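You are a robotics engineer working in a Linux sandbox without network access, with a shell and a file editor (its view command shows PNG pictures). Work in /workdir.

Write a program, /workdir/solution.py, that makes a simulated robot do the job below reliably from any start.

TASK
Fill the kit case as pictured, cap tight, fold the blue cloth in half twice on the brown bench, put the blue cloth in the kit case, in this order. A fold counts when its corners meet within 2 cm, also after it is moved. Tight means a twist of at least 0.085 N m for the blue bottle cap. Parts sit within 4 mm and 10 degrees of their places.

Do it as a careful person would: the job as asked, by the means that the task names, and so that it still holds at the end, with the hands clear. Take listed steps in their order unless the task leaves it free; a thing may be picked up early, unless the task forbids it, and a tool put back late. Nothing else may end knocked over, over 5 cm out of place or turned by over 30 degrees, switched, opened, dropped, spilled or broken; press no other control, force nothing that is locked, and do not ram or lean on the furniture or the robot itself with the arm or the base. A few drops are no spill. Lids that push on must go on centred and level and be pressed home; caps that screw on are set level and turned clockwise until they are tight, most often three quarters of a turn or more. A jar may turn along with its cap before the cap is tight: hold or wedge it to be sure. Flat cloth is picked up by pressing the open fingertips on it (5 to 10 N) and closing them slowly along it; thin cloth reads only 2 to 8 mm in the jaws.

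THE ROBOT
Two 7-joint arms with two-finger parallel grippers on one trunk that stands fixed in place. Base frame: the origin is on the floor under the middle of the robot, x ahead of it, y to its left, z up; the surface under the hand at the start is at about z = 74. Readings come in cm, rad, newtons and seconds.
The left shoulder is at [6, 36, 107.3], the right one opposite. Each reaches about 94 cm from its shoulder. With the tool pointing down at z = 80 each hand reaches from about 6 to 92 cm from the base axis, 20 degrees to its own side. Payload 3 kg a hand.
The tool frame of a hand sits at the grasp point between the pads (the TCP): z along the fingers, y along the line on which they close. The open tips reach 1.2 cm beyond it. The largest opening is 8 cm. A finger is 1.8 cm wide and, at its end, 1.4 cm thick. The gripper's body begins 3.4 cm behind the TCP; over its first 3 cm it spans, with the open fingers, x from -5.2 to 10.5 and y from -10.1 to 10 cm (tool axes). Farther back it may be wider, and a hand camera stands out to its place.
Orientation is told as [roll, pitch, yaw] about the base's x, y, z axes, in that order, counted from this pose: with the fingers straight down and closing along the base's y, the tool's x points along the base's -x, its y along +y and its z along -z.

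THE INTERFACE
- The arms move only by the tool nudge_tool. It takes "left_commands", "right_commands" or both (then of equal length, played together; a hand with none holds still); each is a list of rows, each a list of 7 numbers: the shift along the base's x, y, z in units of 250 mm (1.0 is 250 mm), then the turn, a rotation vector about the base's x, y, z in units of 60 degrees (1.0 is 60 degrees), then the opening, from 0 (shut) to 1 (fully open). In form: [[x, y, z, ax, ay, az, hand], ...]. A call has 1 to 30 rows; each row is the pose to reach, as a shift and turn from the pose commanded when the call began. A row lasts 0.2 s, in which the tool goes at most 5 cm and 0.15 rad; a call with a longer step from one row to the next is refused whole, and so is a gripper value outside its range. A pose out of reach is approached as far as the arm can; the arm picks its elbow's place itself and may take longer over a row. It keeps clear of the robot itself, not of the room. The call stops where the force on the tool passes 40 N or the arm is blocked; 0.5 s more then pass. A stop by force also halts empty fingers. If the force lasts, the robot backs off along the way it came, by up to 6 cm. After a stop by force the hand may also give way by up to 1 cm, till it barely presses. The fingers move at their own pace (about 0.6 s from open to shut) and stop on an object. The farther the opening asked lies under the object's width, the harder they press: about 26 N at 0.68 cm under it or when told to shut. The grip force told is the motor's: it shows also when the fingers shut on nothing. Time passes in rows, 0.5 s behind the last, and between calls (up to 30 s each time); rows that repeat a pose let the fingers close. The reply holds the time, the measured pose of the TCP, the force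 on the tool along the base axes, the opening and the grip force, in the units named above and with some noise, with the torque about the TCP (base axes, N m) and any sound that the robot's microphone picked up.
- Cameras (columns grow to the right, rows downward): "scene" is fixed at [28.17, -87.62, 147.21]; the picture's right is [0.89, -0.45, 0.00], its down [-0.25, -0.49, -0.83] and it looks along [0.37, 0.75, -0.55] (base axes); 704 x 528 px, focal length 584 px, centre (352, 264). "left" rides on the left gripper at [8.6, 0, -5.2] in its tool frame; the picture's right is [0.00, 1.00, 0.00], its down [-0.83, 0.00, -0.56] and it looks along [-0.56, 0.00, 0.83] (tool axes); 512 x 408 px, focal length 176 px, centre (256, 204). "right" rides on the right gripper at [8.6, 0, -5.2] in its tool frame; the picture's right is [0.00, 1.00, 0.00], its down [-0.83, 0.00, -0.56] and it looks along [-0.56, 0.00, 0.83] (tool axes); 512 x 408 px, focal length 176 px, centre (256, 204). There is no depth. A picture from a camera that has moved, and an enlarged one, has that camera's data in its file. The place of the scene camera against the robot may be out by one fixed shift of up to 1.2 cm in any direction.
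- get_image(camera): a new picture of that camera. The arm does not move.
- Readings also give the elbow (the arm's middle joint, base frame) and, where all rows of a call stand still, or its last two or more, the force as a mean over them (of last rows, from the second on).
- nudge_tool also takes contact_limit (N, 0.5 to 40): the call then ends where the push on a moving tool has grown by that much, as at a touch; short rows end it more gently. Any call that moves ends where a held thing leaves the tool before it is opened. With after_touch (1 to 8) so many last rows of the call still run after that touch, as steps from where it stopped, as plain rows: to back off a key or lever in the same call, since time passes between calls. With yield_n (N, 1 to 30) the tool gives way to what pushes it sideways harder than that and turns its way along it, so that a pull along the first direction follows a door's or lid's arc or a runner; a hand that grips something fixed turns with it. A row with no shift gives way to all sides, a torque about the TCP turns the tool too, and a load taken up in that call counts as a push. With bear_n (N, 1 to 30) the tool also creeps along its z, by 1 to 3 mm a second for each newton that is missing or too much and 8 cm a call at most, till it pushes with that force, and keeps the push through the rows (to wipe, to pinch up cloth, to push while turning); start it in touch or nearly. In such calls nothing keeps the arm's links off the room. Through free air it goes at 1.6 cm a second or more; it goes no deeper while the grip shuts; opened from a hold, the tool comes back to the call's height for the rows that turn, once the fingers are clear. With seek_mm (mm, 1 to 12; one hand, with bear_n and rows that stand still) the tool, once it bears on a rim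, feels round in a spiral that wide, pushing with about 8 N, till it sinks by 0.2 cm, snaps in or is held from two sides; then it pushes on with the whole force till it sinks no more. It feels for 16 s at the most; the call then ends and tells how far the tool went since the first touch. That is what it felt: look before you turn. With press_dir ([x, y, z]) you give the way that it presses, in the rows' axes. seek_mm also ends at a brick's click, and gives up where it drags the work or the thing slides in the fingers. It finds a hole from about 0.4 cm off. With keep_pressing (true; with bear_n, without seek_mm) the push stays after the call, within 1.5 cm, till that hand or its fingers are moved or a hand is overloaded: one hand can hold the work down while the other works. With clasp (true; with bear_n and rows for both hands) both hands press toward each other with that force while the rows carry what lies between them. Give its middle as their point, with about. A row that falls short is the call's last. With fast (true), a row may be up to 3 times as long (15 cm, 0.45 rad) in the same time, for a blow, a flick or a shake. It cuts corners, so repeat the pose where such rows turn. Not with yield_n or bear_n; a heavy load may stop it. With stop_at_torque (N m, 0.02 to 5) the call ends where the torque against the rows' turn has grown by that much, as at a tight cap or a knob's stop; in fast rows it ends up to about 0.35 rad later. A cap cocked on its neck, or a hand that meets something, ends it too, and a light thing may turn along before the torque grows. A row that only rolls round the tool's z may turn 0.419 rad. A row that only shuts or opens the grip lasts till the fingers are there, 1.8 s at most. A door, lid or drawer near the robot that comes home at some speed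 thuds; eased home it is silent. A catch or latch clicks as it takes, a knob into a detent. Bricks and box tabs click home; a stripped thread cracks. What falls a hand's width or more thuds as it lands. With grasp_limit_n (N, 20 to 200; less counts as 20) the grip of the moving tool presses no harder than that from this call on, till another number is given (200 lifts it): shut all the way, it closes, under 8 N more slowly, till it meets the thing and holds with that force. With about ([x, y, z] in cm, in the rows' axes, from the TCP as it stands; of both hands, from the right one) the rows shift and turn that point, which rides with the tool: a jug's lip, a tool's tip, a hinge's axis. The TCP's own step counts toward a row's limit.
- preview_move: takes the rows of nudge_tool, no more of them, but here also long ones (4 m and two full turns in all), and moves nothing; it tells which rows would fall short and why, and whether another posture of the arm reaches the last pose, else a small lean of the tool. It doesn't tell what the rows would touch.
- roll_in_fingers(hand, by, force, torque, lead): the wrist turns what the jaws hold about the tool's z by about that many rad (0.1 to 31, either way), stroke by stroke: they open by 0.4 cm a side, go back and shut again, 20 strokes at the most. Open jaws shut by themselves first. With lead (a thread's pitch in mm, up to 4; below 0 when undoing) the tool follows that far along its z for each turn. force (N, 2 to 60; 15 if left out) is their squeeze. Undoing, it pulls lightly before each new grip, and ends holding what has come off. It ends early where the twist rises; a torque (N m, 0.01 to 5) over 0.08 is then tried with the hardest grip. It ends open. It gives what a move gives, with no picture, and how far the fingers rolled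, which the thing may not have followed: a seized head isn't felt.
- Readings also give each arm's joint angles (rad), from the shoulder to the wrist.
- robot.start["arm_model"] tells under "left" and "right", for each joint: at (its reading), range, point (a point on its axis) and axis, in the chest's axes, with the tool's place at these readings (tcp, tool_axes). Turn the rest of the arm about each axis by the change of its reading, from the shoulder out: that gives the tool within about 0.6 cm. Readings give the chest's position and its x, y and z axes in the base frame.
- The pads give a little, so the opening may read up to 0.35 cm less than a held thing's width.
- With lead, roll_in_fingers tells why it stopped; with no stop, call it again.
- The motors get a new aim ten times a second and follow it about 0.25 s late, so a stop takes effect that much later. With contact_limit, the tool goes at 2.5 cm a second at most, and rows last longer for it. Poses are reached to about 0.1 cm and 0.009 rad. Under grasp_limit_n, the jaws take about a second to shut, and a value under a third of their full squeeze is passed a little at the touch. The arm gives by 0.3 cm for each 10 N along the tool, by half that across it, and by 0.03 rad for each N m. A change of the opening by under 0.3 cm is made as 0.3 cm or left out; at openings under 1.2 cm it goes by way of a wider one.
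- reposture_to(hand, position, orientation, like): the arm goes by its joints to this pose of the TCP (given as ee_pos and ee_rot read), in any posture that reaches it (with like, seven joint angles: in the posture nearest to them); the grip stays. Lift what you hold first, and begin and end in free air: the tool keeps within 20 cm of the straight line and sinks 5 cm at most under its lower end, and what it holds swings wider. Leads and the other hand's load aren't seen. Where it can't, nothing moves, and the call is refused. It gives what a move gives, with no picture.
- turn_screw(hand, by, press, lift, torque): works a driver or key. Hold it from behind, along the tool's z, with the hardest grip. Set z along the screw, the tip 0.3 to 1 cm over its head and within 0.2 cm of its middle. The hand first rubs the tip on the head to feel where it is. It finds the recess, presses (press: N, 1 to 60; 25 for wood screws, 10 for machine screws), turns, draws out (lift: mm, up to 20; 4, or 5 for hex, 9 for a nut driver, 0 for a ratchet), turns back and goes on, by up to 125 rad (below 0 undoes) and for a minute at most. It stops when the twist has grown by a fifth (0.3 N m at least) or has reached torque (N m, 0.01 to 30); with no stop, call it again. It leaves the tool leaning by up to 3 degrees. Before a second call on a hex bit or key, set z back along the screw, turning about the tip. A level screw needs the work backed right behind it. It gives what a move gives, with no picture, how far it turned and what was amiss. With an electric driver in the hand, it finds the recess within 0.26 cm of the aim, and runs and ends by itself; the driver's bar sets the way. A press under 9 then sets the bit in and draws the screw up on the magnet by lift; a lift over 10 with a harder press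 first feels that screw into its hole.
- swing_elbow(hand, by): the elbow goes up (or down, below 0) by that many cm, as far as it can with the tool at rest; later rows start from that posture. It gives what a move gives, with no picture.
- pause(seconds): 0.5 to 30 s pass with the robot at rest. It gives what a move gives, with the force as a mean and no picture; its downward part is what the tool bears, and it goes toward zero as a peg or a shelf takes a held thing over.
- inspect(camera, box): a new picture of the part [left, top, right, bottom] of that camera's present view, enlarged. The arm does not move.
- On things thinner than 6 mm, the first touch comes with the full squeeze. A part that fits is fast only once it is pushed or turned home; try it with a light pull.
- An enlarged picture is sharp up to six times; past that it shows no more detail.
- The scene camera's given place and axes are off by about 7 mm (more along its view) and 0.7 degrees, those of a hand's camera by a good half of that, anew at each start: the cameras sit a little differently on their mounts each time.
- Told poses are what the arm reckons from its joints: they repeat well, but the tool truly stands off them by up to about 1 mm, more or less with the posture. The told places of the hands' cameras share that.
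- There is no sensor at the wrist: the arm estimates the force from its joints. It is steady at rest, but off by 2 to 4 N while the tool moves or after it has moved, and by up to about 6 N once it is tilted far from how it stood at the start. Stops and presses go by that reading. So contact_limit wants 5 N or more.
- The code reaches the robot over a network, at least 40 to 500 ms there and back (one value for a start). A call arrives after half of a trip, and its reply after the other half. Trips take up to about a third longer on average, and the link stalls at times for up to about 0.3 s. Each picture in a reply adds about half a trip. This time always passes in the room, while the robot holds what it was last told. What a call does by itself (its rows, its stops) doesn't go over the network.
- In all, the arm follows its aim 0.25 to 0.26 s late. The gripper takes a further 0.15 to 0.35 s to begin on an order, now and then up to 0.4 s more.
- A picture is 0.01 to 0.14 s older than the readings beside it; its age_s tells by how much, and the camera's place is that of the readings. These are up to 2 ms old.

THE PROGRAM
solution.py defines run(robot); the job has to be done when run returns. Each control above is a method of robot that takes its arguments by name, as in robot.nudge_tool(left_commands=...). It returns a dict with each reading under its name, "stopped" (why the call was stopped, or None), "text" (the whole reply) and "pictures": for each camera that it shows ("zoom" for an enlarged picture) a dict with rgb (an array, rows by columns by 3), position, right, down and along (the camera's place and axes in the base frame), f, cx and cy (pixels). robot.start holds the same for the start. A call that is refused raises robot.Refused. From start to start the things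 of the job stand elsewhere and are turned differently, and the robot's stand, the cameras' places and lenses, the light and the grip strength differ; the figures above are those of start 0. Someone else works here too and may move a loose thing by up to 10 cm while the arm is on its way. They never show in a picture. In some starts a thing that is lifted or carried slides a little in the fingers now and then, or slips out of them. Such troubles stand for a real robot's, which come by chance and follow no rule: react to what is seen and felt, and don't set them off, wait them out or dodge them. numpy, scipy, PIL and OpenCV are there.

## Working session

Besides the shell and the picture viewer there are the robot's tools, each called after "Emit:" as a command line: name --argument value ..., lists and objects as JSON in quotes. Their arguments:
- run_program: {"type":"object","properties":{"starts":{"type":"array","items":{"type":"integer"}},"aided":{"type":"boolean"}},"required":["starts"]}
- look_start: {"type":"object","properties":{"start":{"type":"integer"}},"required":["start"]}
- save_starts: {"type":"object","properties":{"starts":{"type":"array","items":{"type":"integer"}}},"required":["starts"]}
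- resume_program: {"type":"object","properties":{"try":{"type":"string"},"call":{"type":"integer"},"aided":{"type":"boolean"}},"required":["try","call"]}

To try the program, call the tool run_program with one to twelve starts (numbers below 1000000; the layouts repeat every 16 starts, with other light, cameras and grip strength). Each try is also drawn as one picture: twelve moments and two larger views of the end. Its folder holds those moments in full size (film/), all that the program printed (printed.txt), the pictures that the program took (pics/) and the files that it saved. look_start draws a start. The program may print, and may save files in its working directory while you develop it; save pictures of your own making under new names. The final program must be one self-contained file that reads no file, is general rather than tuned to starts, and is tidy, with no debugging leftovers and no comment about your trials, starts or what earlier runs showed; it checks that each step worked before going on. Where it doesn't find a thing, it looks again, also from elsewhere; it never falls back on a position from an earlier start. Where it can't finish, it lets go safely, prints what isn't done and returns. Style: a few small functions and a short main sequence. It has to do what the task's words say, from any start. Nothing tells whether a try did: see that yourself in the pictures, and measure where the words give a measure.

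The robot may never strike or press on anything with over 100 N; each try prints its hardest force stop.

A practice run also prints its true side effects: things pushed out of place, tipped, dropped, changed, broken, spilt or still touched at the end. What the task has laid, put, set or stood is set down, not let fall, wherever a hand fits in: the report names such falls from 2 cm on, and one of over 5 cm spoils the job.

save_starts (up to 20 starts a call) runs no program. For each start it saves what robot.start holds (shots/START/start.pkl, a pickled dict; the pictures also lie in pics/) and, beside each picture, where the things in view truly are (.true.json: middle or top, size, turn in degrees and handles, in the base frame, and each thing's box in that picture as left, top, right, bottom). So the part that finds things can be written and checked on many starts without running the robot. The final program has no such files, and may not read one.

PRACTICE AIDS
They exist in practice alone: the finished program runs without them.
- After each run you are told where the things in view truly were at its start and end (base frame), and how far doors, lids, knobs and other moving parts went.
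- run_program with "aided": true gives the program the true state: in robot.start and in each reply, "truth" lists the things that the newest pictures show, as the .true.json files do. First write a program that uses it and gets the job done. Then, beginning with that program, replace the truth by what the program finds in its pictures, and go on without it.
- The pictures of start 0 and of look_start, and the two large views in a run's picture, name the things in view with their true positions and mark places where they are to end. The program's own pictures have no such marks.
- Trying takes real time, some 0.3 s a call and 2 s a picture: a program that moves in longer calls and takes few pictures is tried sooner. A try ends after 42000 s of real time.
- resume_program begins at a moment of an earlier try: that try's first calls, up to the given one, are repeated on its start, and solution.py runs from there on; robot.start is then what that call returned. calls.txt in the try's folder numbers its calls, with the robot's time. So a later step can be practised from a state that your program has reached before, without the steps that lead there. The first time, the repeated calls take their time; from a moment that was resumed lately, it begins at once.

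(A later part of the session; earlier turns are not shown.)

View /workdir/tmp/ov_scene_0.png

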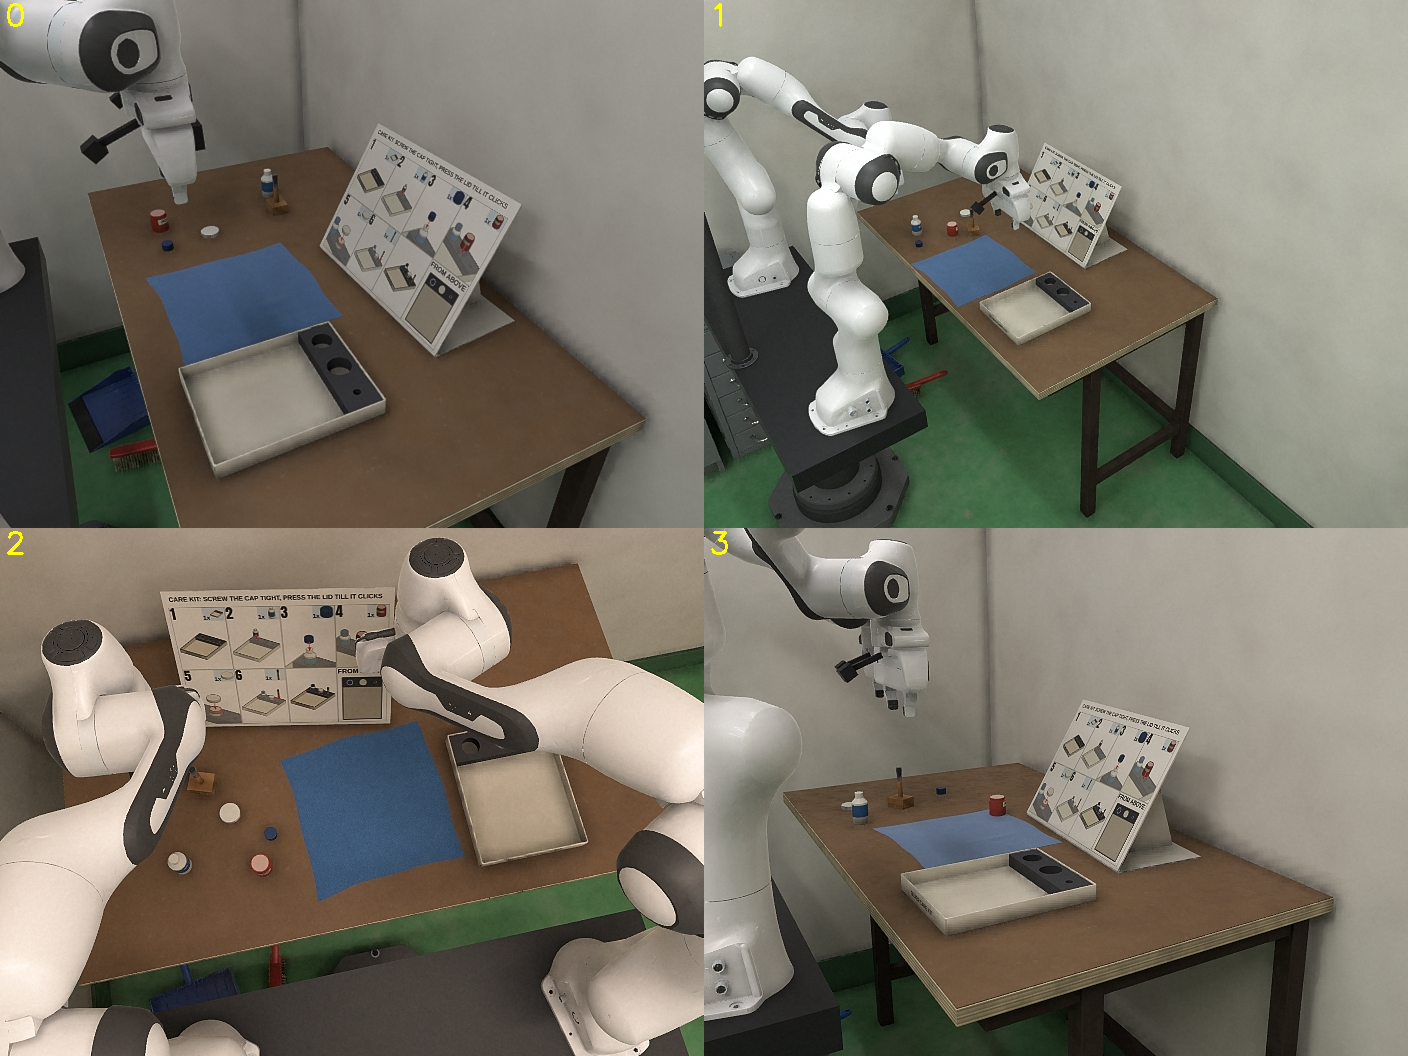

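View /workdir/tmp/ov_scene_1.png

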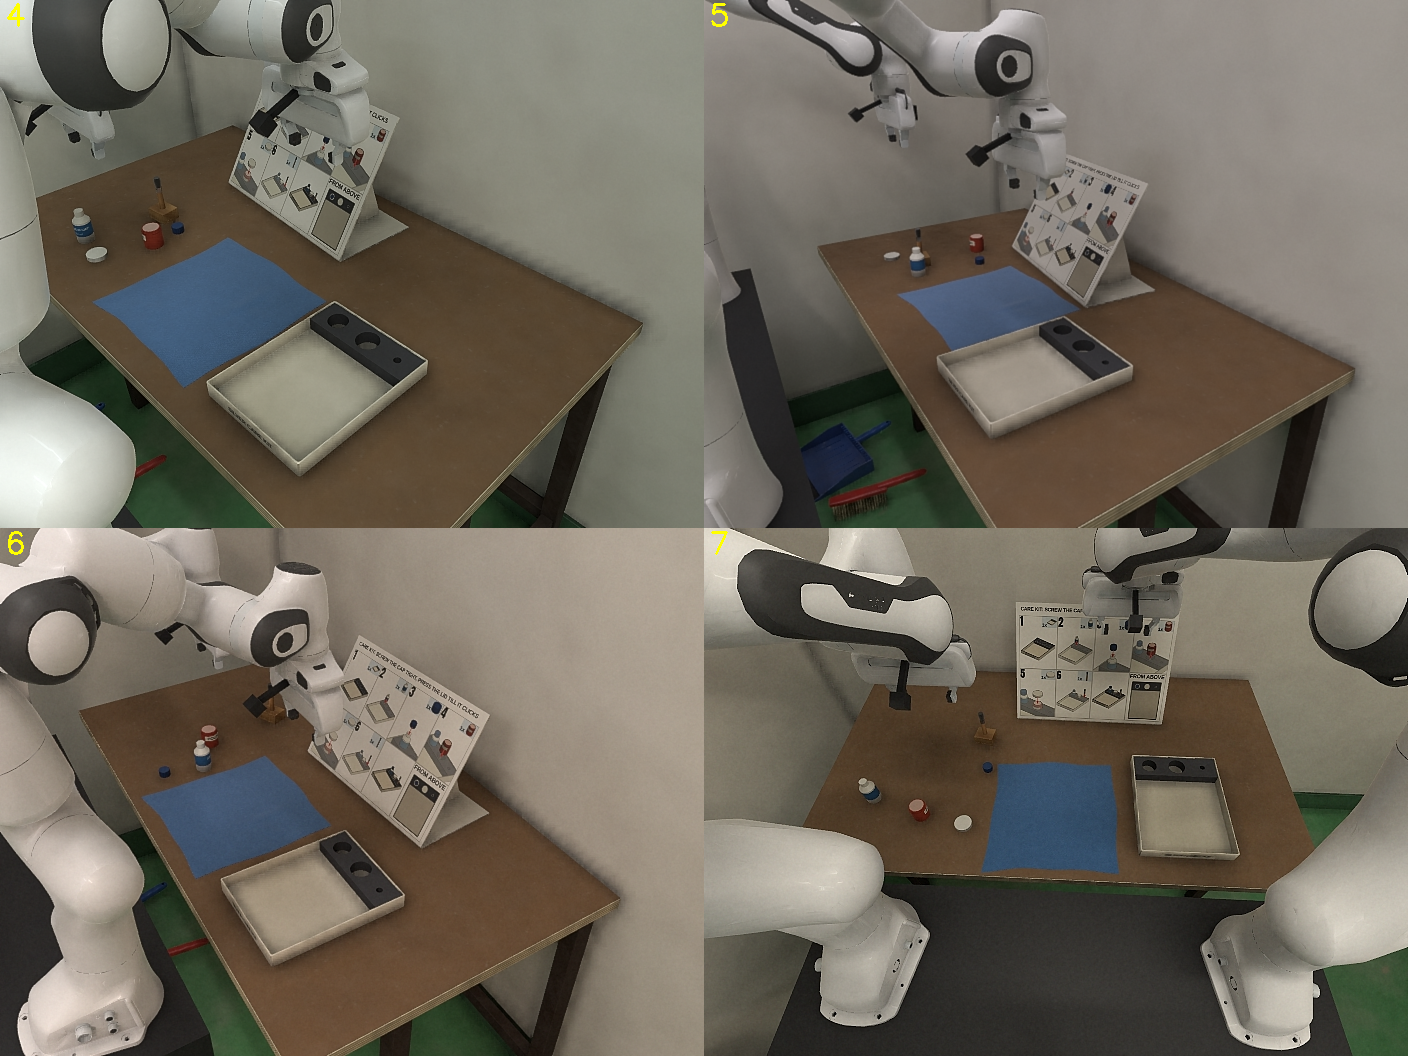

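View /workdir/tmp/ov_scene_2.png

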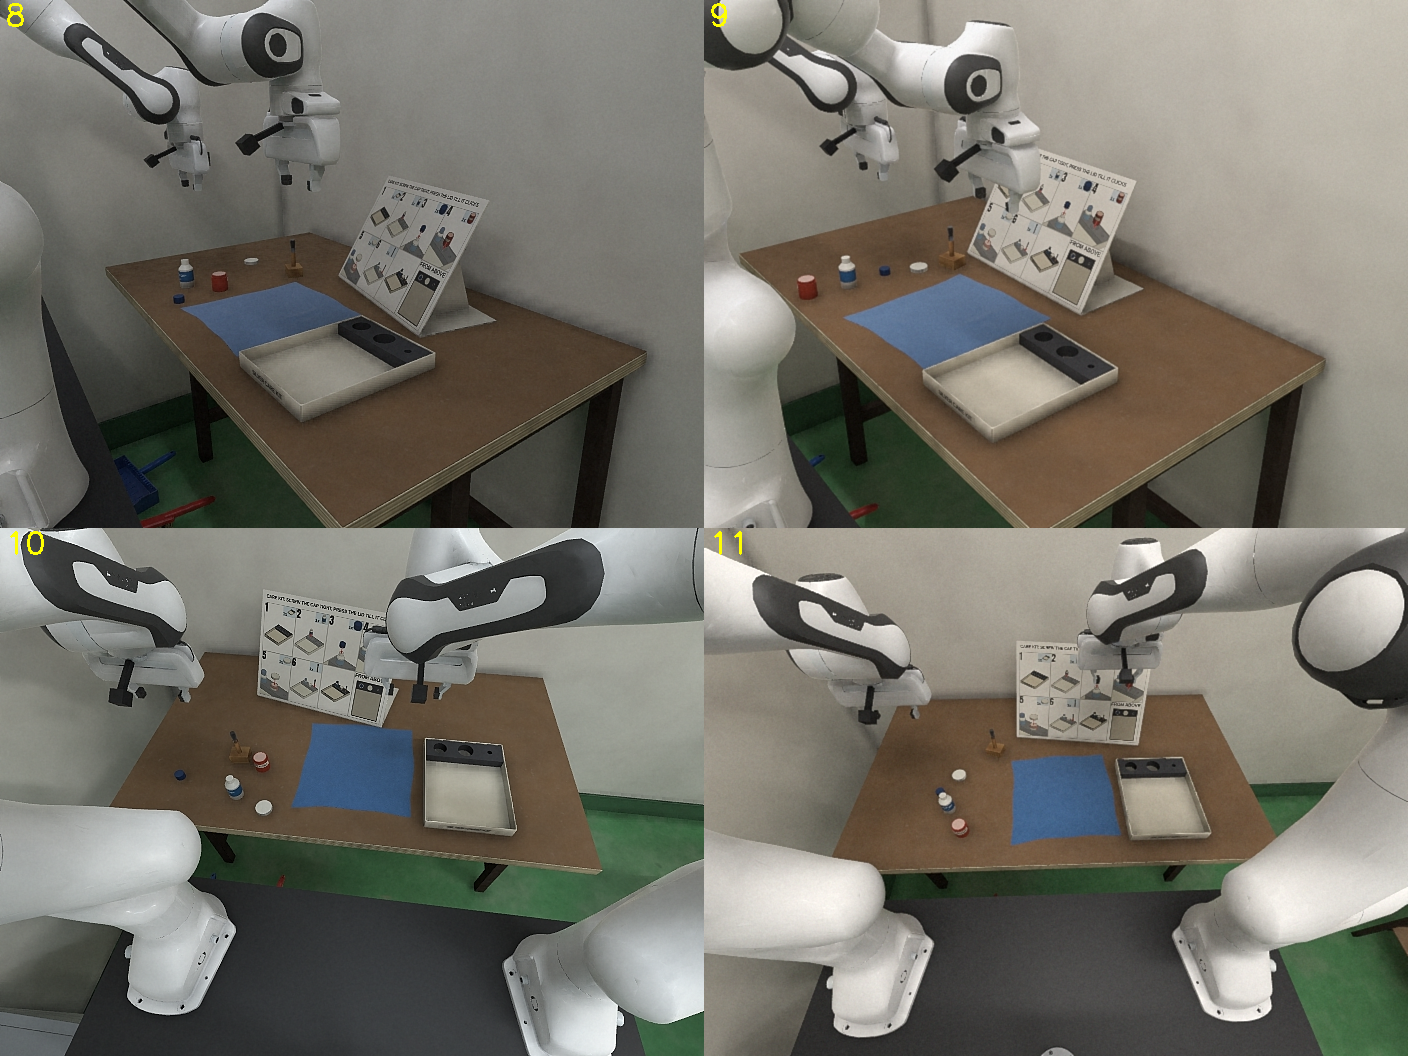

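View /workdir/tmp/ov_scene_3.png

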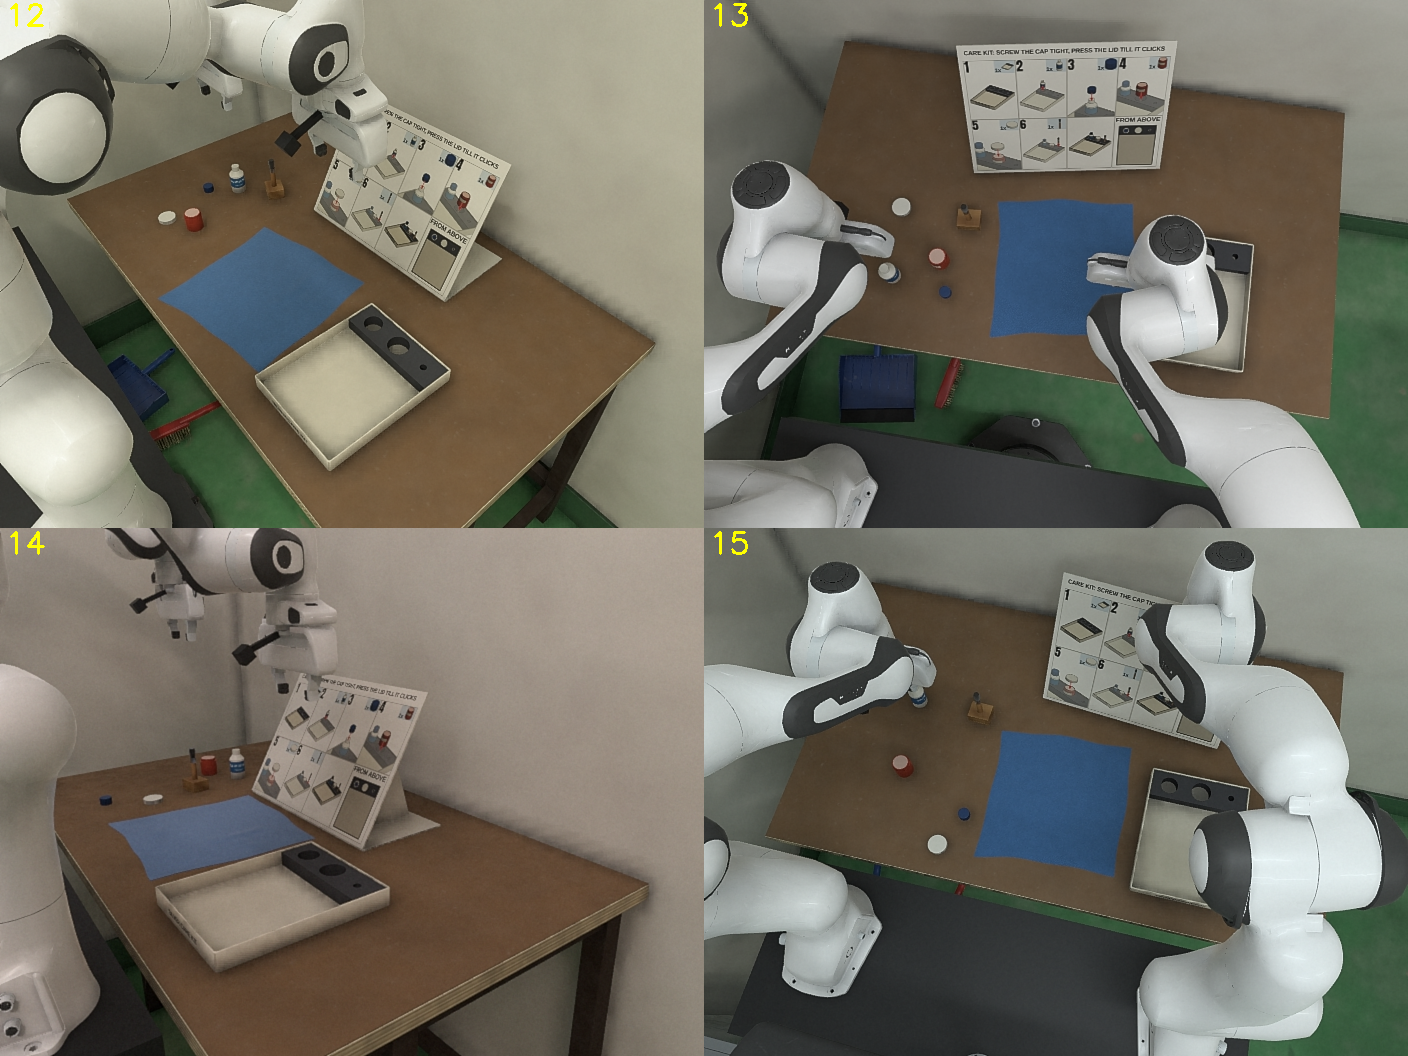

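```bash
cd /workdir && cat > solution.py <<'E'
import numpy as np, os, sys
def run(robot):
    print(os.getcwd(), sys.version, [m for m in dir(robot) if not m.startswith('_')])
    r=robot.inspect(camera='scene', box=[245,30,480,185]); print(r['text'], {k:(v if k!='rgb' else v.shape) for k,v in r['pictures']['zoom'].items()})
    robot.inspect(camera='scene', box=[255,52,372,122])
    robot.inspect(camera='scene', box=[360,52,477,122])
    robot.inspect(camera='scene', box=[255,110,372,180])
    robot.inspect(camera='scene', box=[360,110,477,180])
    robot.inspect(camera='scene', box=[165,190,295,310])
    r=robot.get_image(camera='left'); print(r['text'], r.keys())
    r=robot.inspect(camera='left', box=[128,60,384,264]);  print({k:(v if k!='rgb' else v.shape) for k,v in r['pictures']['zoom'].items()})
    r=robot.inspect(camera='right', box=[60,60,316,264])
    r=robot.nudge_tool(left_commands=[[0,0,-0.1,0,0,0,1]]); print(r['text'], r.keys(), r['pictures'].keys())
E
```

```text
(no output)
```

Emit:
run_program --starts '[13]' --aided true

```text
start 13: the program ran to its end; ended at 2 s after 10 calls; force stops 0; side effects: none; picture: runs/002_start13/film.png
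truly, at the start (base frame, cm): silver dip bottle middle [49.0, 33.3, 77.6], turned 43.0 degrees; red polish pot middle [53.9, 23.8, 76.1], turned -135.0 degrees; round brush middle [63.9, 19.2, 79.2], turned 95.0 degrees; blue bottle cap middle [47.2, 21.2, 74.8], turned 39.0 degrees; white pot lid middle [64.6, 34.8, 74.5], turned 169.0 degrees; blue cloth middle [57.0, -3.2, 74.0], its own corners [[39.2, 10.1, 74.1], [43.6, -19.8, 74.1], [73.7, -16.0, 74.1], [69.4, 13.9, 74.1]], 100% lying open; brown bench top [69.0, -2.0, 74.0], turned -90.0 degrees; kit case top [51.0, -32.0, 74.4], turned -90.0 degrees; kit case middle [54.0, -32.0, 75.5], turned -90.0 degrees; brush block middle [63.9, 19.2, 75.2], turned -85.0 degrees
truly, at the end (base frame, cm): silver dip bottle middle [49.0, 33.3, 77.6], turned 43.0 degrees; red polish pot middle [53.9, 23.8, 76.1], turned -135.0 degrees; round brush middle [63.9, 19.2, 79.2], turned 95.0 degrees; blue bottle cap middle [47.2, 21.2, 74.8], turned 39.0 degrees; white pot lid middle [64.6, 34.8, 74.5], turned 169.0 degrees; blue cloth middle [57.0, -3.2, 74.0], its own corners [[39.2, 10.1, 74.1], [43.6, -19.8, 74.1], [73.7, -16.0, 74.1], [69.4, 13.9, 74.1]], 100% lying open; brown bench top [69.0, -2.0, 74.0], turned -90.0 degrees; kit case top [51.0, -32.0, 74.4], turned -90.0 degrees; kit case middle [54.0, -32.0, 75.5], turned -90.0 degrees; brush block middle [63.9, 19.2, 75.2], turned -85.0 degrees
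/workdir/runs/002_start13 3.13.15 (main, Aug  5 2026, 12:25:43) [GCC 15.3.0] ['Refused', 'start']
3.00 times; it has an f, cx and cy of its own {'position': array([ 28.1 ,  -5.82, 200.84]), 'right': array([ 0.17  , -0.9854,  0.    ]), 'down': array([-0.9587, -0.1654, -0.2313]), 'along': array([ 0.2279,  0.0393, -0.9729]), 'f': 1763.8, 'cx': 320.5, 'cy': 732.8, 'age_s': 0.087, 'rgb': (528, 704, 3)}
taken dict_keys(['stopped', 'text', 'taken', 'truth', 'pictures'])
{'position': array([ 39.01,  33.93, 108.28]), 'right': array([1.e-04, 1.e+00, 7.e-04]), 'down': array([ 8.272e-01, -4.000e-04,  5.618e-01]), 'along': array([ 5.618e-01,  6.000e-04, -8.272e-01]), 'f': 351.4, 'cx': 256.0, 'cy': 288.0, 'age_s': 0.112, 'rgb': (408, 512, 3)}
clock: 2.4
left_ee_pos: [47.76, 33.97, 100.48]
left_ee_rot: [0.0, 0.0, 0.0]
left_contact_force: [1.0, 0.3, 0.3]
left_moment: [-0.04, 0.19, 0.0]
left_width: 8.02
left_finger_force: 0.0
left_joint angles: [0.033, -0.3, 0.016, 2.581, 0.005, 0.862, 0.044]
left_elbow: [4.51, 35.91, 139.91]
right_ee_pos: [49.78, -17.74, 100.03]
right_ee_rot: [0.0, 0.0, 0.0]
right_contact_force: [-0.1, 0.0, 0.7]
right_moment: [0.0, 0.03, 0.0]
right_width: 8.02
right_finger_force: 0.0
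right_joint angles: [0.29, -0.126, 0.105, 2.41, 0.017, 0.855, 0.382]
right_elbow: [9.81, -33.98, 139.71]
left joints allow a turn about the tool's z of: [4.363, -2.094]
chest position: [-0.03, -0.01, 107.31]
chest axes: [[1.0, 0.0, 0.0002], [0.0, 1.0, 0.0001], [-0.0002, -0.0001, 1.0]] dict_keys(['stopped', 'text', 'clock', 'left_ee_pos', 'left_ee_rot', 'left_contact_force', 'left_moment', 'left_width', 'left_finger_force', 'left_joint angles', 'left_elbow', 'right_ee_pos', 'right_ee_rot', 'right_contact_force', 'right_moment', 'right_width', 'right_finger_force', 'right_joint angles', 'right_elbow', "left joints allow a turn about the tool's z of", 'chest position', 'chest axes', 'truth', 'pictures']) dict_keys([])
```

```bash
cd /workdir && ls runs/002_start13 runs/002_start13/pics; cat runs/002_start13/calls.txt; python3 -c "
import cv2,glob,numpy as np
f=sorted(glob.glob('runs/002_start13/pics/*zoom*.png')); print(f)
ims=[cv2.imread(x) for x in f]
cv2.imwrite('tmp/a.png',np.vstack([np.hstack(ims[1:3]),np.hstack(ims[3:5])]))
"
```

```text
runs/002_start13:
calls.txt
film
film.png
pics
printed.txt
solution.py

runs/002_start13/pics:
000_left.json
000_left.png
000_right.json
000_right.png
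000_scene.json
000_scene.png
001_zoom.json
001_zoom.png
002_zoom.json
002_zoom.png
003_zoom.json
003_zoom.png
004_zoom.json
004_zoom.png
005_zoom.json
005_zoom.png
006_zoom.json
006_zoom.png
007_left.json
007_left.png
008_zoom.json
008_zoom.png
009_zoom.json
009_zoom.png
1 0.1 s inspect
2 0.2 s inspect
3 0.4 s inspect
4 0.6 s inspect
5 0.8 s inspect
6 1.0 s inspect
7 1.1 s get_image
8 1.3 s inspect
9 1.5 s inspect
10 2.4 s nudge_tool
['runs/002_start13/pics/001_zoom.png', 'runs/002_start13/pics/002_zoom.png', 'runs/002_start13/pics/003_zoom.png', 'runs/002_start13/pics/004_zoom.png', 'runs/002_start13/pics/005_zoom.png', 'runs/002_start13/pics/006_zoom.png', 'runs/002_start13/pics/008_zoom.png', 'runs/002_start13/pics/009_zoom.png']
```

View /workdir/tmp/a.png

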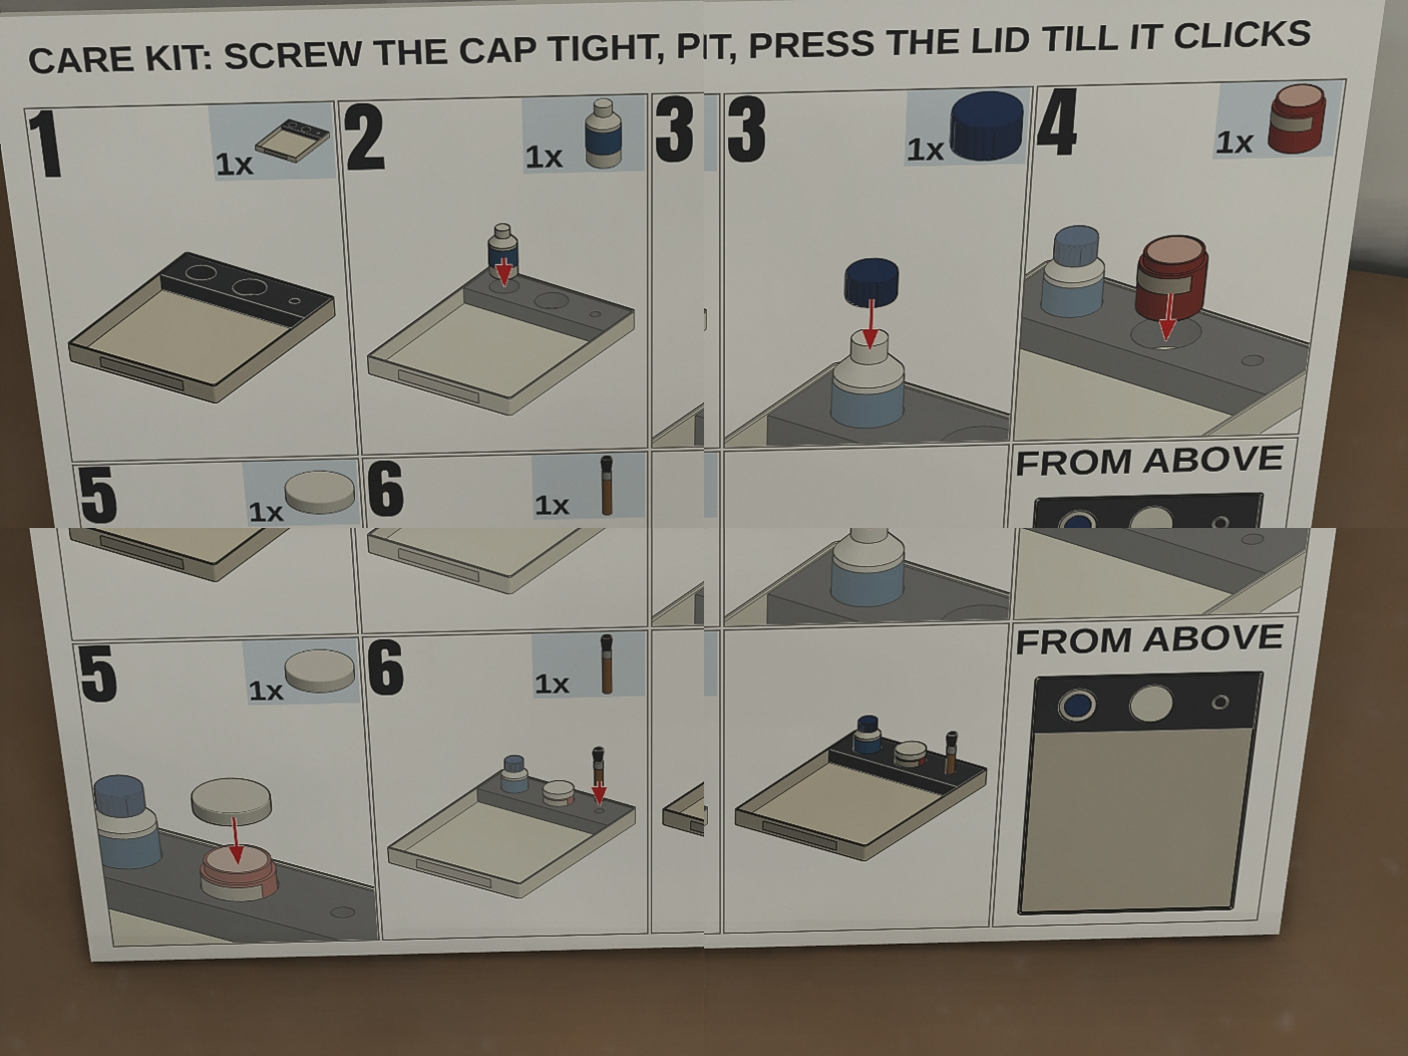

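```bash
cd /workdir && python3 -c "
import cv2,glob,numpy as np
p='runs/002_start13/pics/'
a=cv2.imread(p+'006_zoom.png'); b=[cv2.resize(cv2.imread(p+x),(704,528)) for x in ['007_left.png','008_zoom.png','009_zoom.png']]
cv2.imwrite('tmp/a.png',np.vstack([np.hstack([a,b[0]]),np.hstack(b[1:3])]))
"; cat runs/002_start13/pics/008_zoom.json
```

```text
{"position": [39.01, 33.93, 108.28], "right": [0.0001, 1.0, 0.0007], "down": [0.8272, -0.0004, 0.5618], "along": [0.5618, 0.0006, -0.8272], "f": 351.4, "cx": 256.0, "cy": 288.0, "age_s": 0.112}
```

View /workdir/tmp/a.png

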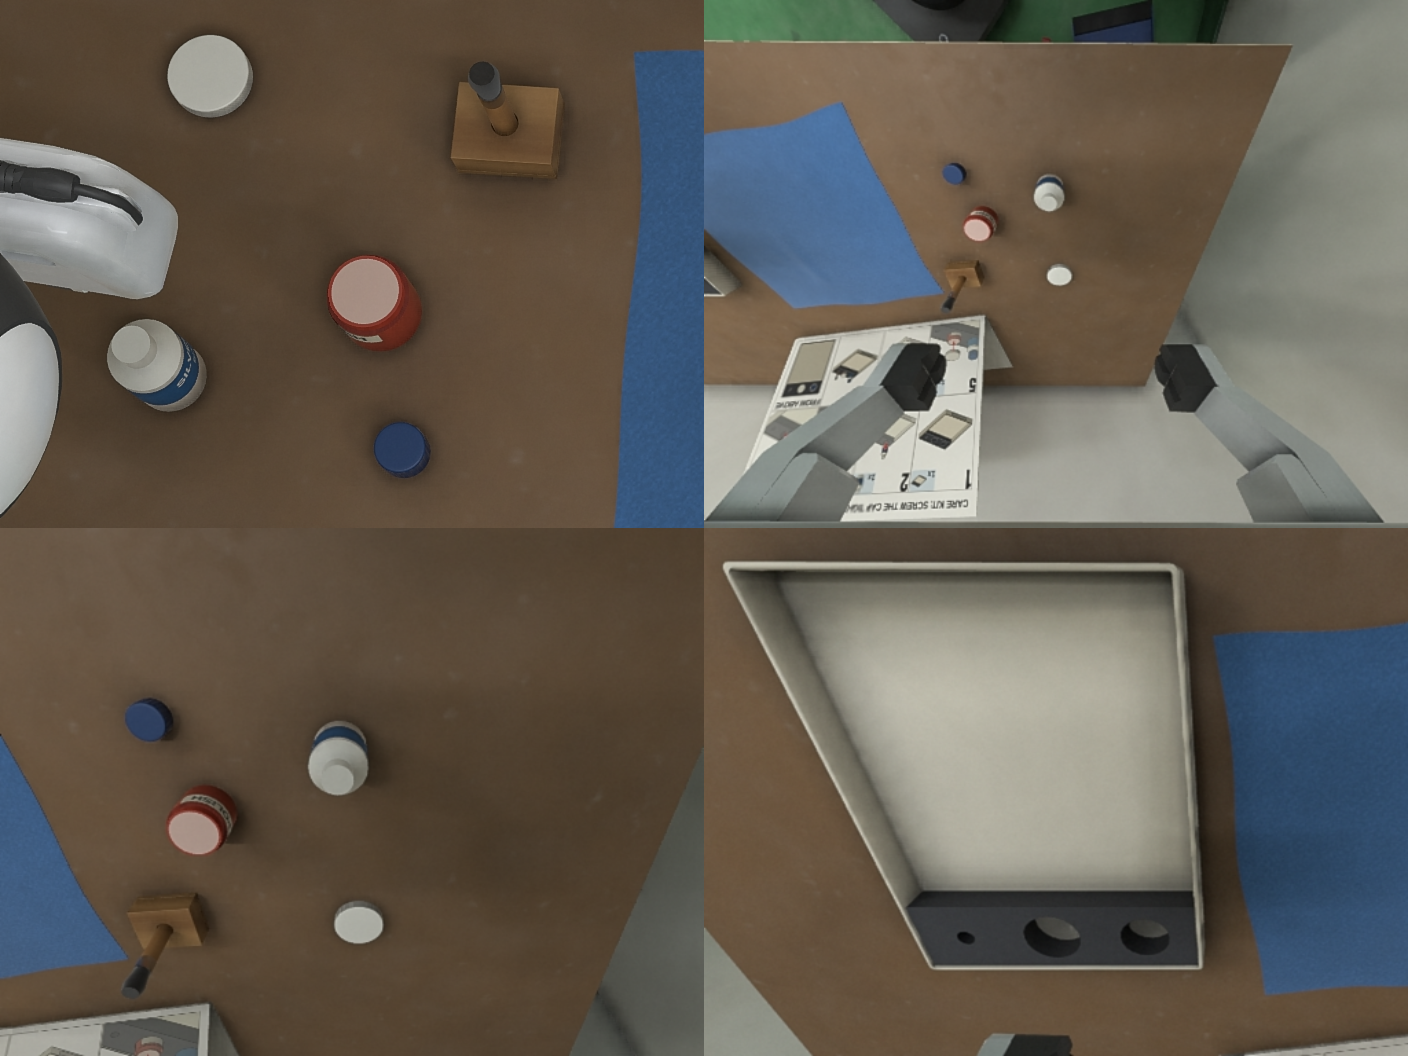

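```bash
mkdir -p /workdir/dev && cd /workdir/dev && cat > lib0.py <<'E'
import time, json
import numpy as np, cv2
from scipy.spatial.transform import Rotation as Rot

DOWN = Rot.from_matrix(np.diag([-1., 1., -1.]))
UP = np.array([0., 0., 1.])
def facing(yaw, lean=0.):
    return Rot.from_euler('yz', [lean, yaw], degrees=True) * DOWN
def P(xy, z): return np.array([xy[0], xy[1], z], float)

class Rig:
    def __init__(s, robot):
        s.robot, s.state = robot, robot.start
        s.opening = {h: (0. if s.state[h+'_finger_force'] > 5 else s.state[h+'_width']) for h in ('left', 'right')}
        s.truth = {}
        s.note(robot.start)
    def note(s, r):
        for t in r.get('truth') or []:
            if 'centre' in t: s.truth[t['name']] = t
    def call(s, name, **kw):
        r = getattr(s.robot, name)(**kw)
        if 'left_ee_pos' in r: s.state = r
        s.note(r)
        return r
    def pos(s, h): return np.array(s.state[h+'_ee_pos'])
    def rot(s, h): return Rot.from_euler('xyz', s.state[h+'_ee_rot']) * DOWN
    def force(s, h): return np.array(s.state[h+'_contact_force'])
    def move(s, paths, step=4.5, turn=0.14, hold=0, rows=1, **opt):
        tracks = {h: [(s.pos(h), s.rot(h), s.opening[h])] for h in paths}
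        for i in range(len(next(iter(paths.values())))):
            goals = {h: tuple(a if b is None else b for a, b in zip(tracks[h][-1], paths[h][i])) for h in paths}
            n = rows
            for h, (p, r, o) in goals.items():
                p0, r0, _ = tracks[h][-1]
                n = max(n, np.linalg.norm(p-p0)/step, (r*r0.inv()).magnitude()/turn)
            n = int(np.ceil(n))
            for h, (p, r, o) in goals.items():
                p0, r0, o0 = tracks[h][-1]
                rv = (r*r0.inv()).as_rotvec()
                tracks[h] += [(p0+(p-p0)*k/n, Rot.from_rotvec(rv*k/n)*r0, o0+(o-o0)*k/n) for k in range(1, n+1)]
        for h in tracks: tracks[h] += [tracks[h][-1]]*hold
        N = len(next(iter(tracks.values())))
        for a in range(0, N-1, 30):
            cmd = {}
            for h, t in tracks.items():
                p0, r0, _ = t[a]
                cmd[h+'_commands'] = [[*map(float, (p-p0)/25), *map(float, (r*r0.inv()).as_rotvec()/(np.pi/3)), float(np.clip(o/8, 0, 1))] for p, r, o in t[a+1:a+31]]
                s.opening[h] = t[min(a+30, N-1)][2]
            r = s.call('nudge_tool', **cmd, **opt)
            if r['stopped']: break
        return r
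    def go(s, h, p=None, r=None, o=None, **opt):
        return s.move({h: [(p, r, o)]}, **opt)
    def show(s, tag, hands=('left', 'right')):
        r = s.state
        known = ('_ee_', '_contact', '_moment', '_width', '_finger', '_joint', '_elbow', 'chest', 'clock', 'joints allow')
        extra = [l for l in r['text'].split('\n') if not any(k in l.split(':')[0] for k in known)]
        print(tag, r['clock'], ' | '.join(f"{h[0]} {r[h+'_ee_pos']} F{r[h+'_contact_force']} w{r[h+'_width']} g{r[h+'_finger_force']}" for h in hands), r['stopped'] or '', extra or '')
    def zoom(s, cam, point, half):
        c = s.robot.start['pictures'].get(cam) if cam == 'scene' else None
        if c is None:
            if not hasattr(s, 'sc'): s.sc = s.call('get_image', camera='scene')['pictures']['scene']
            c = s.sc
        d = np.asarray(point)-c['position']; z = d@c['along']
        u, v, w = c['cx']+c['f']*(d@c['right'])/z, c['cy']+c['f']*(d@c['down'])/z, max(59, c['f']*half/z)
        return s.call('inspect', camera=cam, box=[int(max(0,u-w)), int(max(0,v-.75*w)), int(min(704,u+w)), int(min(528,v+.75*w))])
E
cat > sheet.py <<'E'
import sys, glob, cv2, numpy as np
run=sorted(glob.glob(f'/workdir/runs/{sys.argv[1]}*'))[-1]
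pat=sys.argv[2] if len(sys.argv)>2 else ''
cols=int(sys.argv[3]) if len(sys.argv)>3 else 3
W=int(sys.argv[4]) if len(sys.argv)>4 else 1400//cols
fs=sorted(glob.glob(run+'/pics/*.png'))
if '-' in pat:
    a,b=map(int,pat.split('-')); fs=[f for f in fs if a<=int(f.split('/')[-1][:3])<=b]
elif ',' in pat:
    ids=[int(x) for x in pat.split(',') if x]; fs=[f for f in fs if int(f.split('/')[-1][:3]) in ids]
else: fs=[f for f in fs if pat in f.split('/')[-1] and not f.split('/')[-1].startswith('000')]
ims=[]
for f in fs:
    im=cv2.resize(cv2.imread(f),(W,W*3//4),interpolation=cv2.INTER_AREA); cv2.putText(im,f.split('/')[-1][:-4],(3,14),0,.5,(0,255,255),1); ims.append(im)
while len(ims)%cols: ims.append(np.zeros_like(ims[0]))
cv2.imwrite('/workdir/tmp/a.png',np.vstack([np.hstack(ims[i:i+cols]) for i in range(0,len(ims),cols)]))
print(run,len(fs))
E
cat > e1.py <<'E'

def run(robot):
    g = Rig(robot); t0 = time.time()
    print(type(robot.start['truth']))
    c = np.array(g.truth['blue cloth']['corners'])[:, :2]
    nl, nr, fr, fl = c
    u = (fl-nl)/np.linalg.norm(fl-nl); v = (nl-nr)/np.linalg.norm(nl-nr)
    mid = P(c.mean(0), 76)
    R = facing(np.degrees(np.arctan2(u[1], u[0])))
    a = {'left': nl+1.5*u-2.5*v, 'right': nr+1.5*u+2.5*v}
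    b = {'left': fl-1.5*u-2.5*v, 'right': fr-1.5*u+2.5*v}
    g.move({h: [(P(a[h], 90), R, 3.), (P(a[h], 76.5), R, 3.)] for h in a}); g.show('above')
    for h in a:
        g.go(h, P(a[h], 74.5), step=.3, contact_limit=5); g.show('touch', [h])
        g.go(h, rows=5, bear_n=7, keep_pressing=True); g.show('bear', [h])
        g.go(h, o=0, rows=10, bear_n=7); g.show('shut', [h])
        g.call('get_image', camera=h)
    print(time.time()-t0)
    def arc(h, t):
        return (P(a[h]+(b[h]-a[h])*(1-np.cos(t))/2, 75.7+11*np.sin(t)), R, 0)
    g.move({h: [arc(h, t) for t in np.linspace(0, np.pi/4, 4)] for h in a}, step=2); g.show('lift')
    g.zoom('scene', mid, 25); g.call('get_image', camera='left')
    g.move({h: [arc(h, t) for t in np.linspace(np.pi/4, np.pi*.6, 5)[1:]] for h in a}, step=2); g.show('top')
    g.zoom('scene', mid, 25)
    g.move({h: [arc(h, t) for t in np.linspace(np.pi*.6, np.pi, 7)[1:]] for h in a}, step=2); g.show('down')
    g.zoom('scene', mid, 25); g.call('get_image', camera='left')
    print(g.truth['blue cloth'])
    g.move({h: [(None, None, 3.)] for h in a}, rows=5); g.show('open')
    g.move({h: [(P(b[h], 95), None, 3.)] for h in a}, step=2); g.show('up')
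    g.zoom('scene', mid, 25); g.call('get_image', camera='left')
    print(g.truth['blue cloth'])
    print(time.time()-t0)
E
cat lib0.py e1.py > ../solution.py
```

```text
(no output)
```

Emit:
run_program --starts '[0]' --aided true

```text
start 0: the program ran to its end; ended at 30 s after 21 calls; force stops 2, the hardest at 56 N; side effects: none; picture: runs/003_start0/film.png
truly, at the start (base frame, cm): silver dip bottle middle [71.6, 45.4, 77.6], turned 162.0 degrees; red polish pot middle [42.6, 40.7, 76.1], turned 57.0 degrees; round brush middle [70.7, 36.8, 79.2], turned 89.0 degrees; blue bottle cap middle [42.3, 31.1, 74.8], turned 29.0 degrees; white pot lid middle [52.6, 33.1, 74.5], turned 79.0 degrees; blue cloth middle [51.8, 6.5, 74.0], its own corners [[35.5, 21.6, 74.1], [36.8, -8.7, 74.1], [67.1, -8.0, 74.1], [65.9, 22.2, 74.1]], 100% lying open; brown bench top [64.0, 8.0, 74.0], turned -90.0 degrees; kit case top [46.0, -22.0, 74.4], turned -90.0 degrees; brush block middle [70.7, 36.8, 75.2], turned -91.0 degrees; kit case middle [49.0, -22.0, 75.5], turned -90.0 degrees
truly, at the end (base frame, cm): silver dip bottle middle [71.6, 45.4, 77.6], turned 162.0 degrees; red polish pot middle [42.6, 40.7, 76.1], turned 57.0 degrees; round brush middle [70.7, 36.8, 79.2], turned 89.0 degrees; blue bottle cap middle [42.3, 31.1, 74.8], turned 29.0 degrees; white pot lid middle [52.6, 33.1, 74.5], turned 79.0 degrees; blue cloth middle [51.7, 6.4, 74.0], its own corners [[35.4, 21.4, 74.1], [36.8, -8.7, 74.1], [67.0, -8.0, 74.1], [65.7, 22.2, 74.1]], 100% lying open; brown bench top [64.0, 8.0, 74.0], turned -90.0 degrees; kit case top [46.0, -22.0, 74.4], turned -90.0 degrees; care kit leaflet middle [84.4, -3.9, 87.3],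 turned -85.0 degrees; brush block middle [70.7, 36.8, 75.2], turned -91.0 degrees; kit case middle [49.0, -22.0, 75.5], turned -90.0 degrees
 0.18]', 'stops so far: 2, the hardest at 56 N', 'stopped in row 4 (left hand): the force on the tool passed its limit at 56 N (the readings are from after the stop); the commanded pose is now the measured one']
touch 9.9 r [38.22, -6.18, 75.43] F[-0.7, 0.0, 2.9] w3.0 g0.1 stopped in row 6 (right hand): the force on the tool changed by as much as was asked; the commanded pose now lies on the row's line, as far along as the tool got ['stops so far: 2, the hardest at 56 N', "stopped in row 6 (right hand): the force on the tool changed by as much as was asked; the commanded pose now lies on the row's line, as far along as the tool got"]
bear 11.6 r [38.24, -6.15, 75.41] F[-1.7, -1.5, 8.1] w3.0 g0.0  ['left_mean force: [0.38, 0.27, 0.17]', 'right_mean force: [-0.84, -0.81, 6.27]', 'right_still pressing with: 7', 'stops so far: 2, the hardest at 56 N']
shut 14.7 r [38.21, -6.17, 75.42] F[1.5, -0.2, 2.8] w0.0 g20.5  ['left_mean force: [0.26, 0.12, 0.12]', 'right_mean force: [0.06, -0.12, 7.4]', 'stops so far: 2, the hardest at 56 N']
32.548070192337036
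lift 17.1 l [41.1, 19.15, 83.5] F[-1.1, 0.6, -1.0] w0.0 g20.1 | r [42.13, -6.09, 83.34] F[0.3, 0.6, 0.7] w0.0 g20.5  ['stops so far: 2, the hardest at 56 N']
top 20.0 l [55.06, 19.56, 86.1] F[-0.7, 0.0, -0.3] w0.0 g20.1 | r [56.1, -5.77, 86.11] F[0.4, 1.7, 0.8] w0.0 g19.9  ['stops so far: 2, the hardest at 56 N']
down 23.4 l [64.49, 19.7, 75.79] F[0.2, -0.3, 0.0] w0.0 g19.5 | r [65.51, -5.55, 75.75] F[0.0, 1.1, 1.8] w0.0 g19.9  ['stops so far: 2, the hardest at 56 N']
{'name': 'blue cloth', 'centre': [51.7, 6.4, 74.0], 'corners': [[35.4, 21.4, 74.1], [36.8, -8.7, 74.1], [67.0, -8.0, 74.1], [65.7, 22.2, 74.1]], 'top_z': 74.2, 'own_corners': [[35.4, 21.4, 74.1], [36.8, -8.7, 74.1], [67.0, -8.0, 74.1], [65.7, 22.2, 74.1]], 'lies_open': 1.0}
open 26.5 l [64.49, 19.71, 75.75] F[-0.3, -0.7, -0.1] w3.0 g0.0 | r [65.49, -5.55, 75.74] F[0.1, 0.9, 1.5] w3.0 g0.1  ['left_mean force: [-0.17, -0.84, -0.14]', 'right_mean force: [0.04, 1.01, 1.5]', 'stops so far: 2, the hardest at 56 N']
up 29.2 l [64.56, 19.61, 94.98] F[1.3, -0.2, -0.6] w3.0 g0.0 | r [65.49, -5.47, 94.94] F[1.2, 0.4, 0.0] w3.0 g0.1  ['stops so far: 2, the hardest at 56 N']
{'name': 'blue cloth', 'centre': [51.7, 6.4, 74.0], 'corners': [[35.4, 21.4, 74.1], [36.8, -8.7, 74.1], [67.0, -8.0, 74.1], [65.7, 22.2, 74.1]], 'top_z': 74.2, 'own_corners': [[35.4, 21.4, 74.1], [36.8, -8.7, 74.1], [67.0, -8.0, 74.1], [65.7, 22.2, 74.1]], 'lies_open': 1.0}
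48.91836428642273
```

```bash
cd /workdir && python3 dev/sheet.py 003 "" 3
```

```text
/workdir/runs/003_start0 9
```

View /workdir/tmp/a.png

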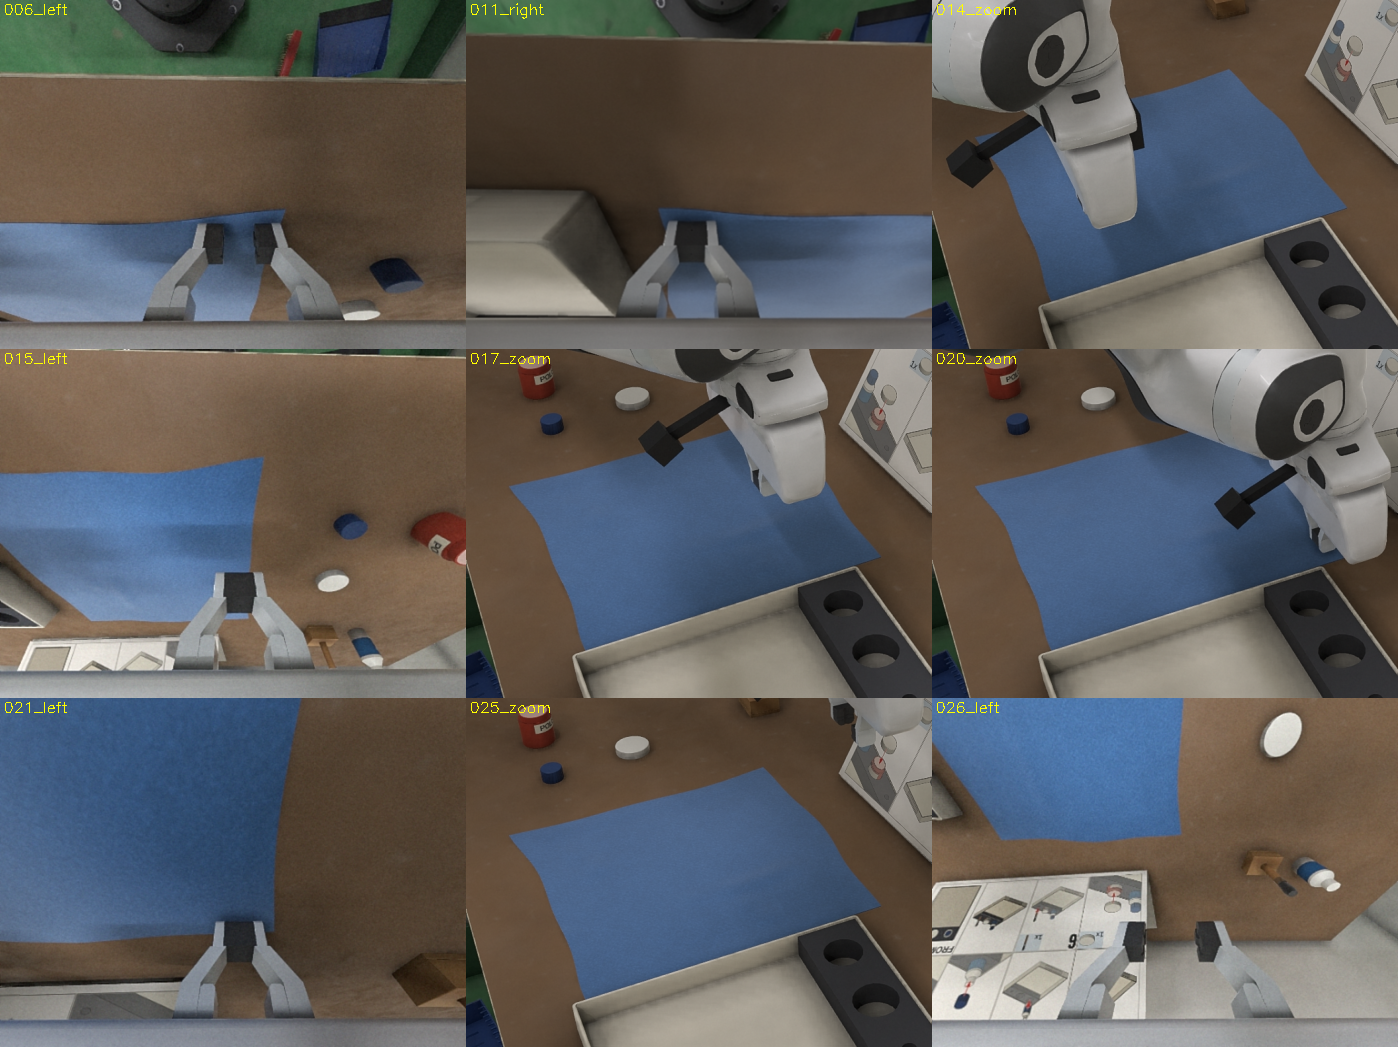

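```bash
cd /workdir && head -5 runs/003_start0/printed.txt | cut -c1-600
```

```text
<class 'list'>
above 2.6 l [37.1, 19.15, 76.46] F[-0.1, 0.1, -0.2] w3.0 g0.1 | r [38.18, -6.24, 76.51] F[-0.7, -0.6, 0.8] w3.0 g0.0  
touch 4.5 l [37.11, 19.1, 75.46] F[0.2, -1.4, 0.8] w3.0 g0.0 stopped in row 6 (left hand): the force on the tool changed by as much as was asked; the commanded pose now lies on the row's line, as far along as the tool got ["stopped in row 6 (left hand): the force on the tool changed by as much as was asked; the commanded pose now lies on the row's line, as far along as the tool got"]
bear 6.0 l [37.14, 19.07, 75.33] F[-1.1, 0.6, 3.4] w3.0 g0.1 stopped in row 5 (left hand): the force on the tool passed its limit at 54 N (the readings are from after the stop); the commanded pose is now the measured one ['left_mean force: [-1.29, 0.09, 7.69]', 'right_mean force: [0.69, 0.37, -0.13]', 'stops so far: 1, the hardest at 54 N', 'stopped in row 5 (left hand): the force on the tool passed its limit at 54 N (the readings are from after the stop); the commanded pose is now the measured one']
shut 7.7 l [37.14, 19.04, 75.36] F[1.7, -0.3, 0.4] w1.8 g0.1 stopped in row 4 (left hand): the force on the tool passed its limit at 56 N (the readings are from after the stop); the commanded pose is now the measured one ['left_mean force: [-1.32, 0.93, 8.05]', 'right_mean force: [0.88, 0.02, 0.18]', 'stops so far: 2, the hardest at 56 N', 'stopped in row 4 (left hand): the force on the tool passed its limit at 56 N (the readings are from after the stop); the commanded pose is now the measured one']
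```

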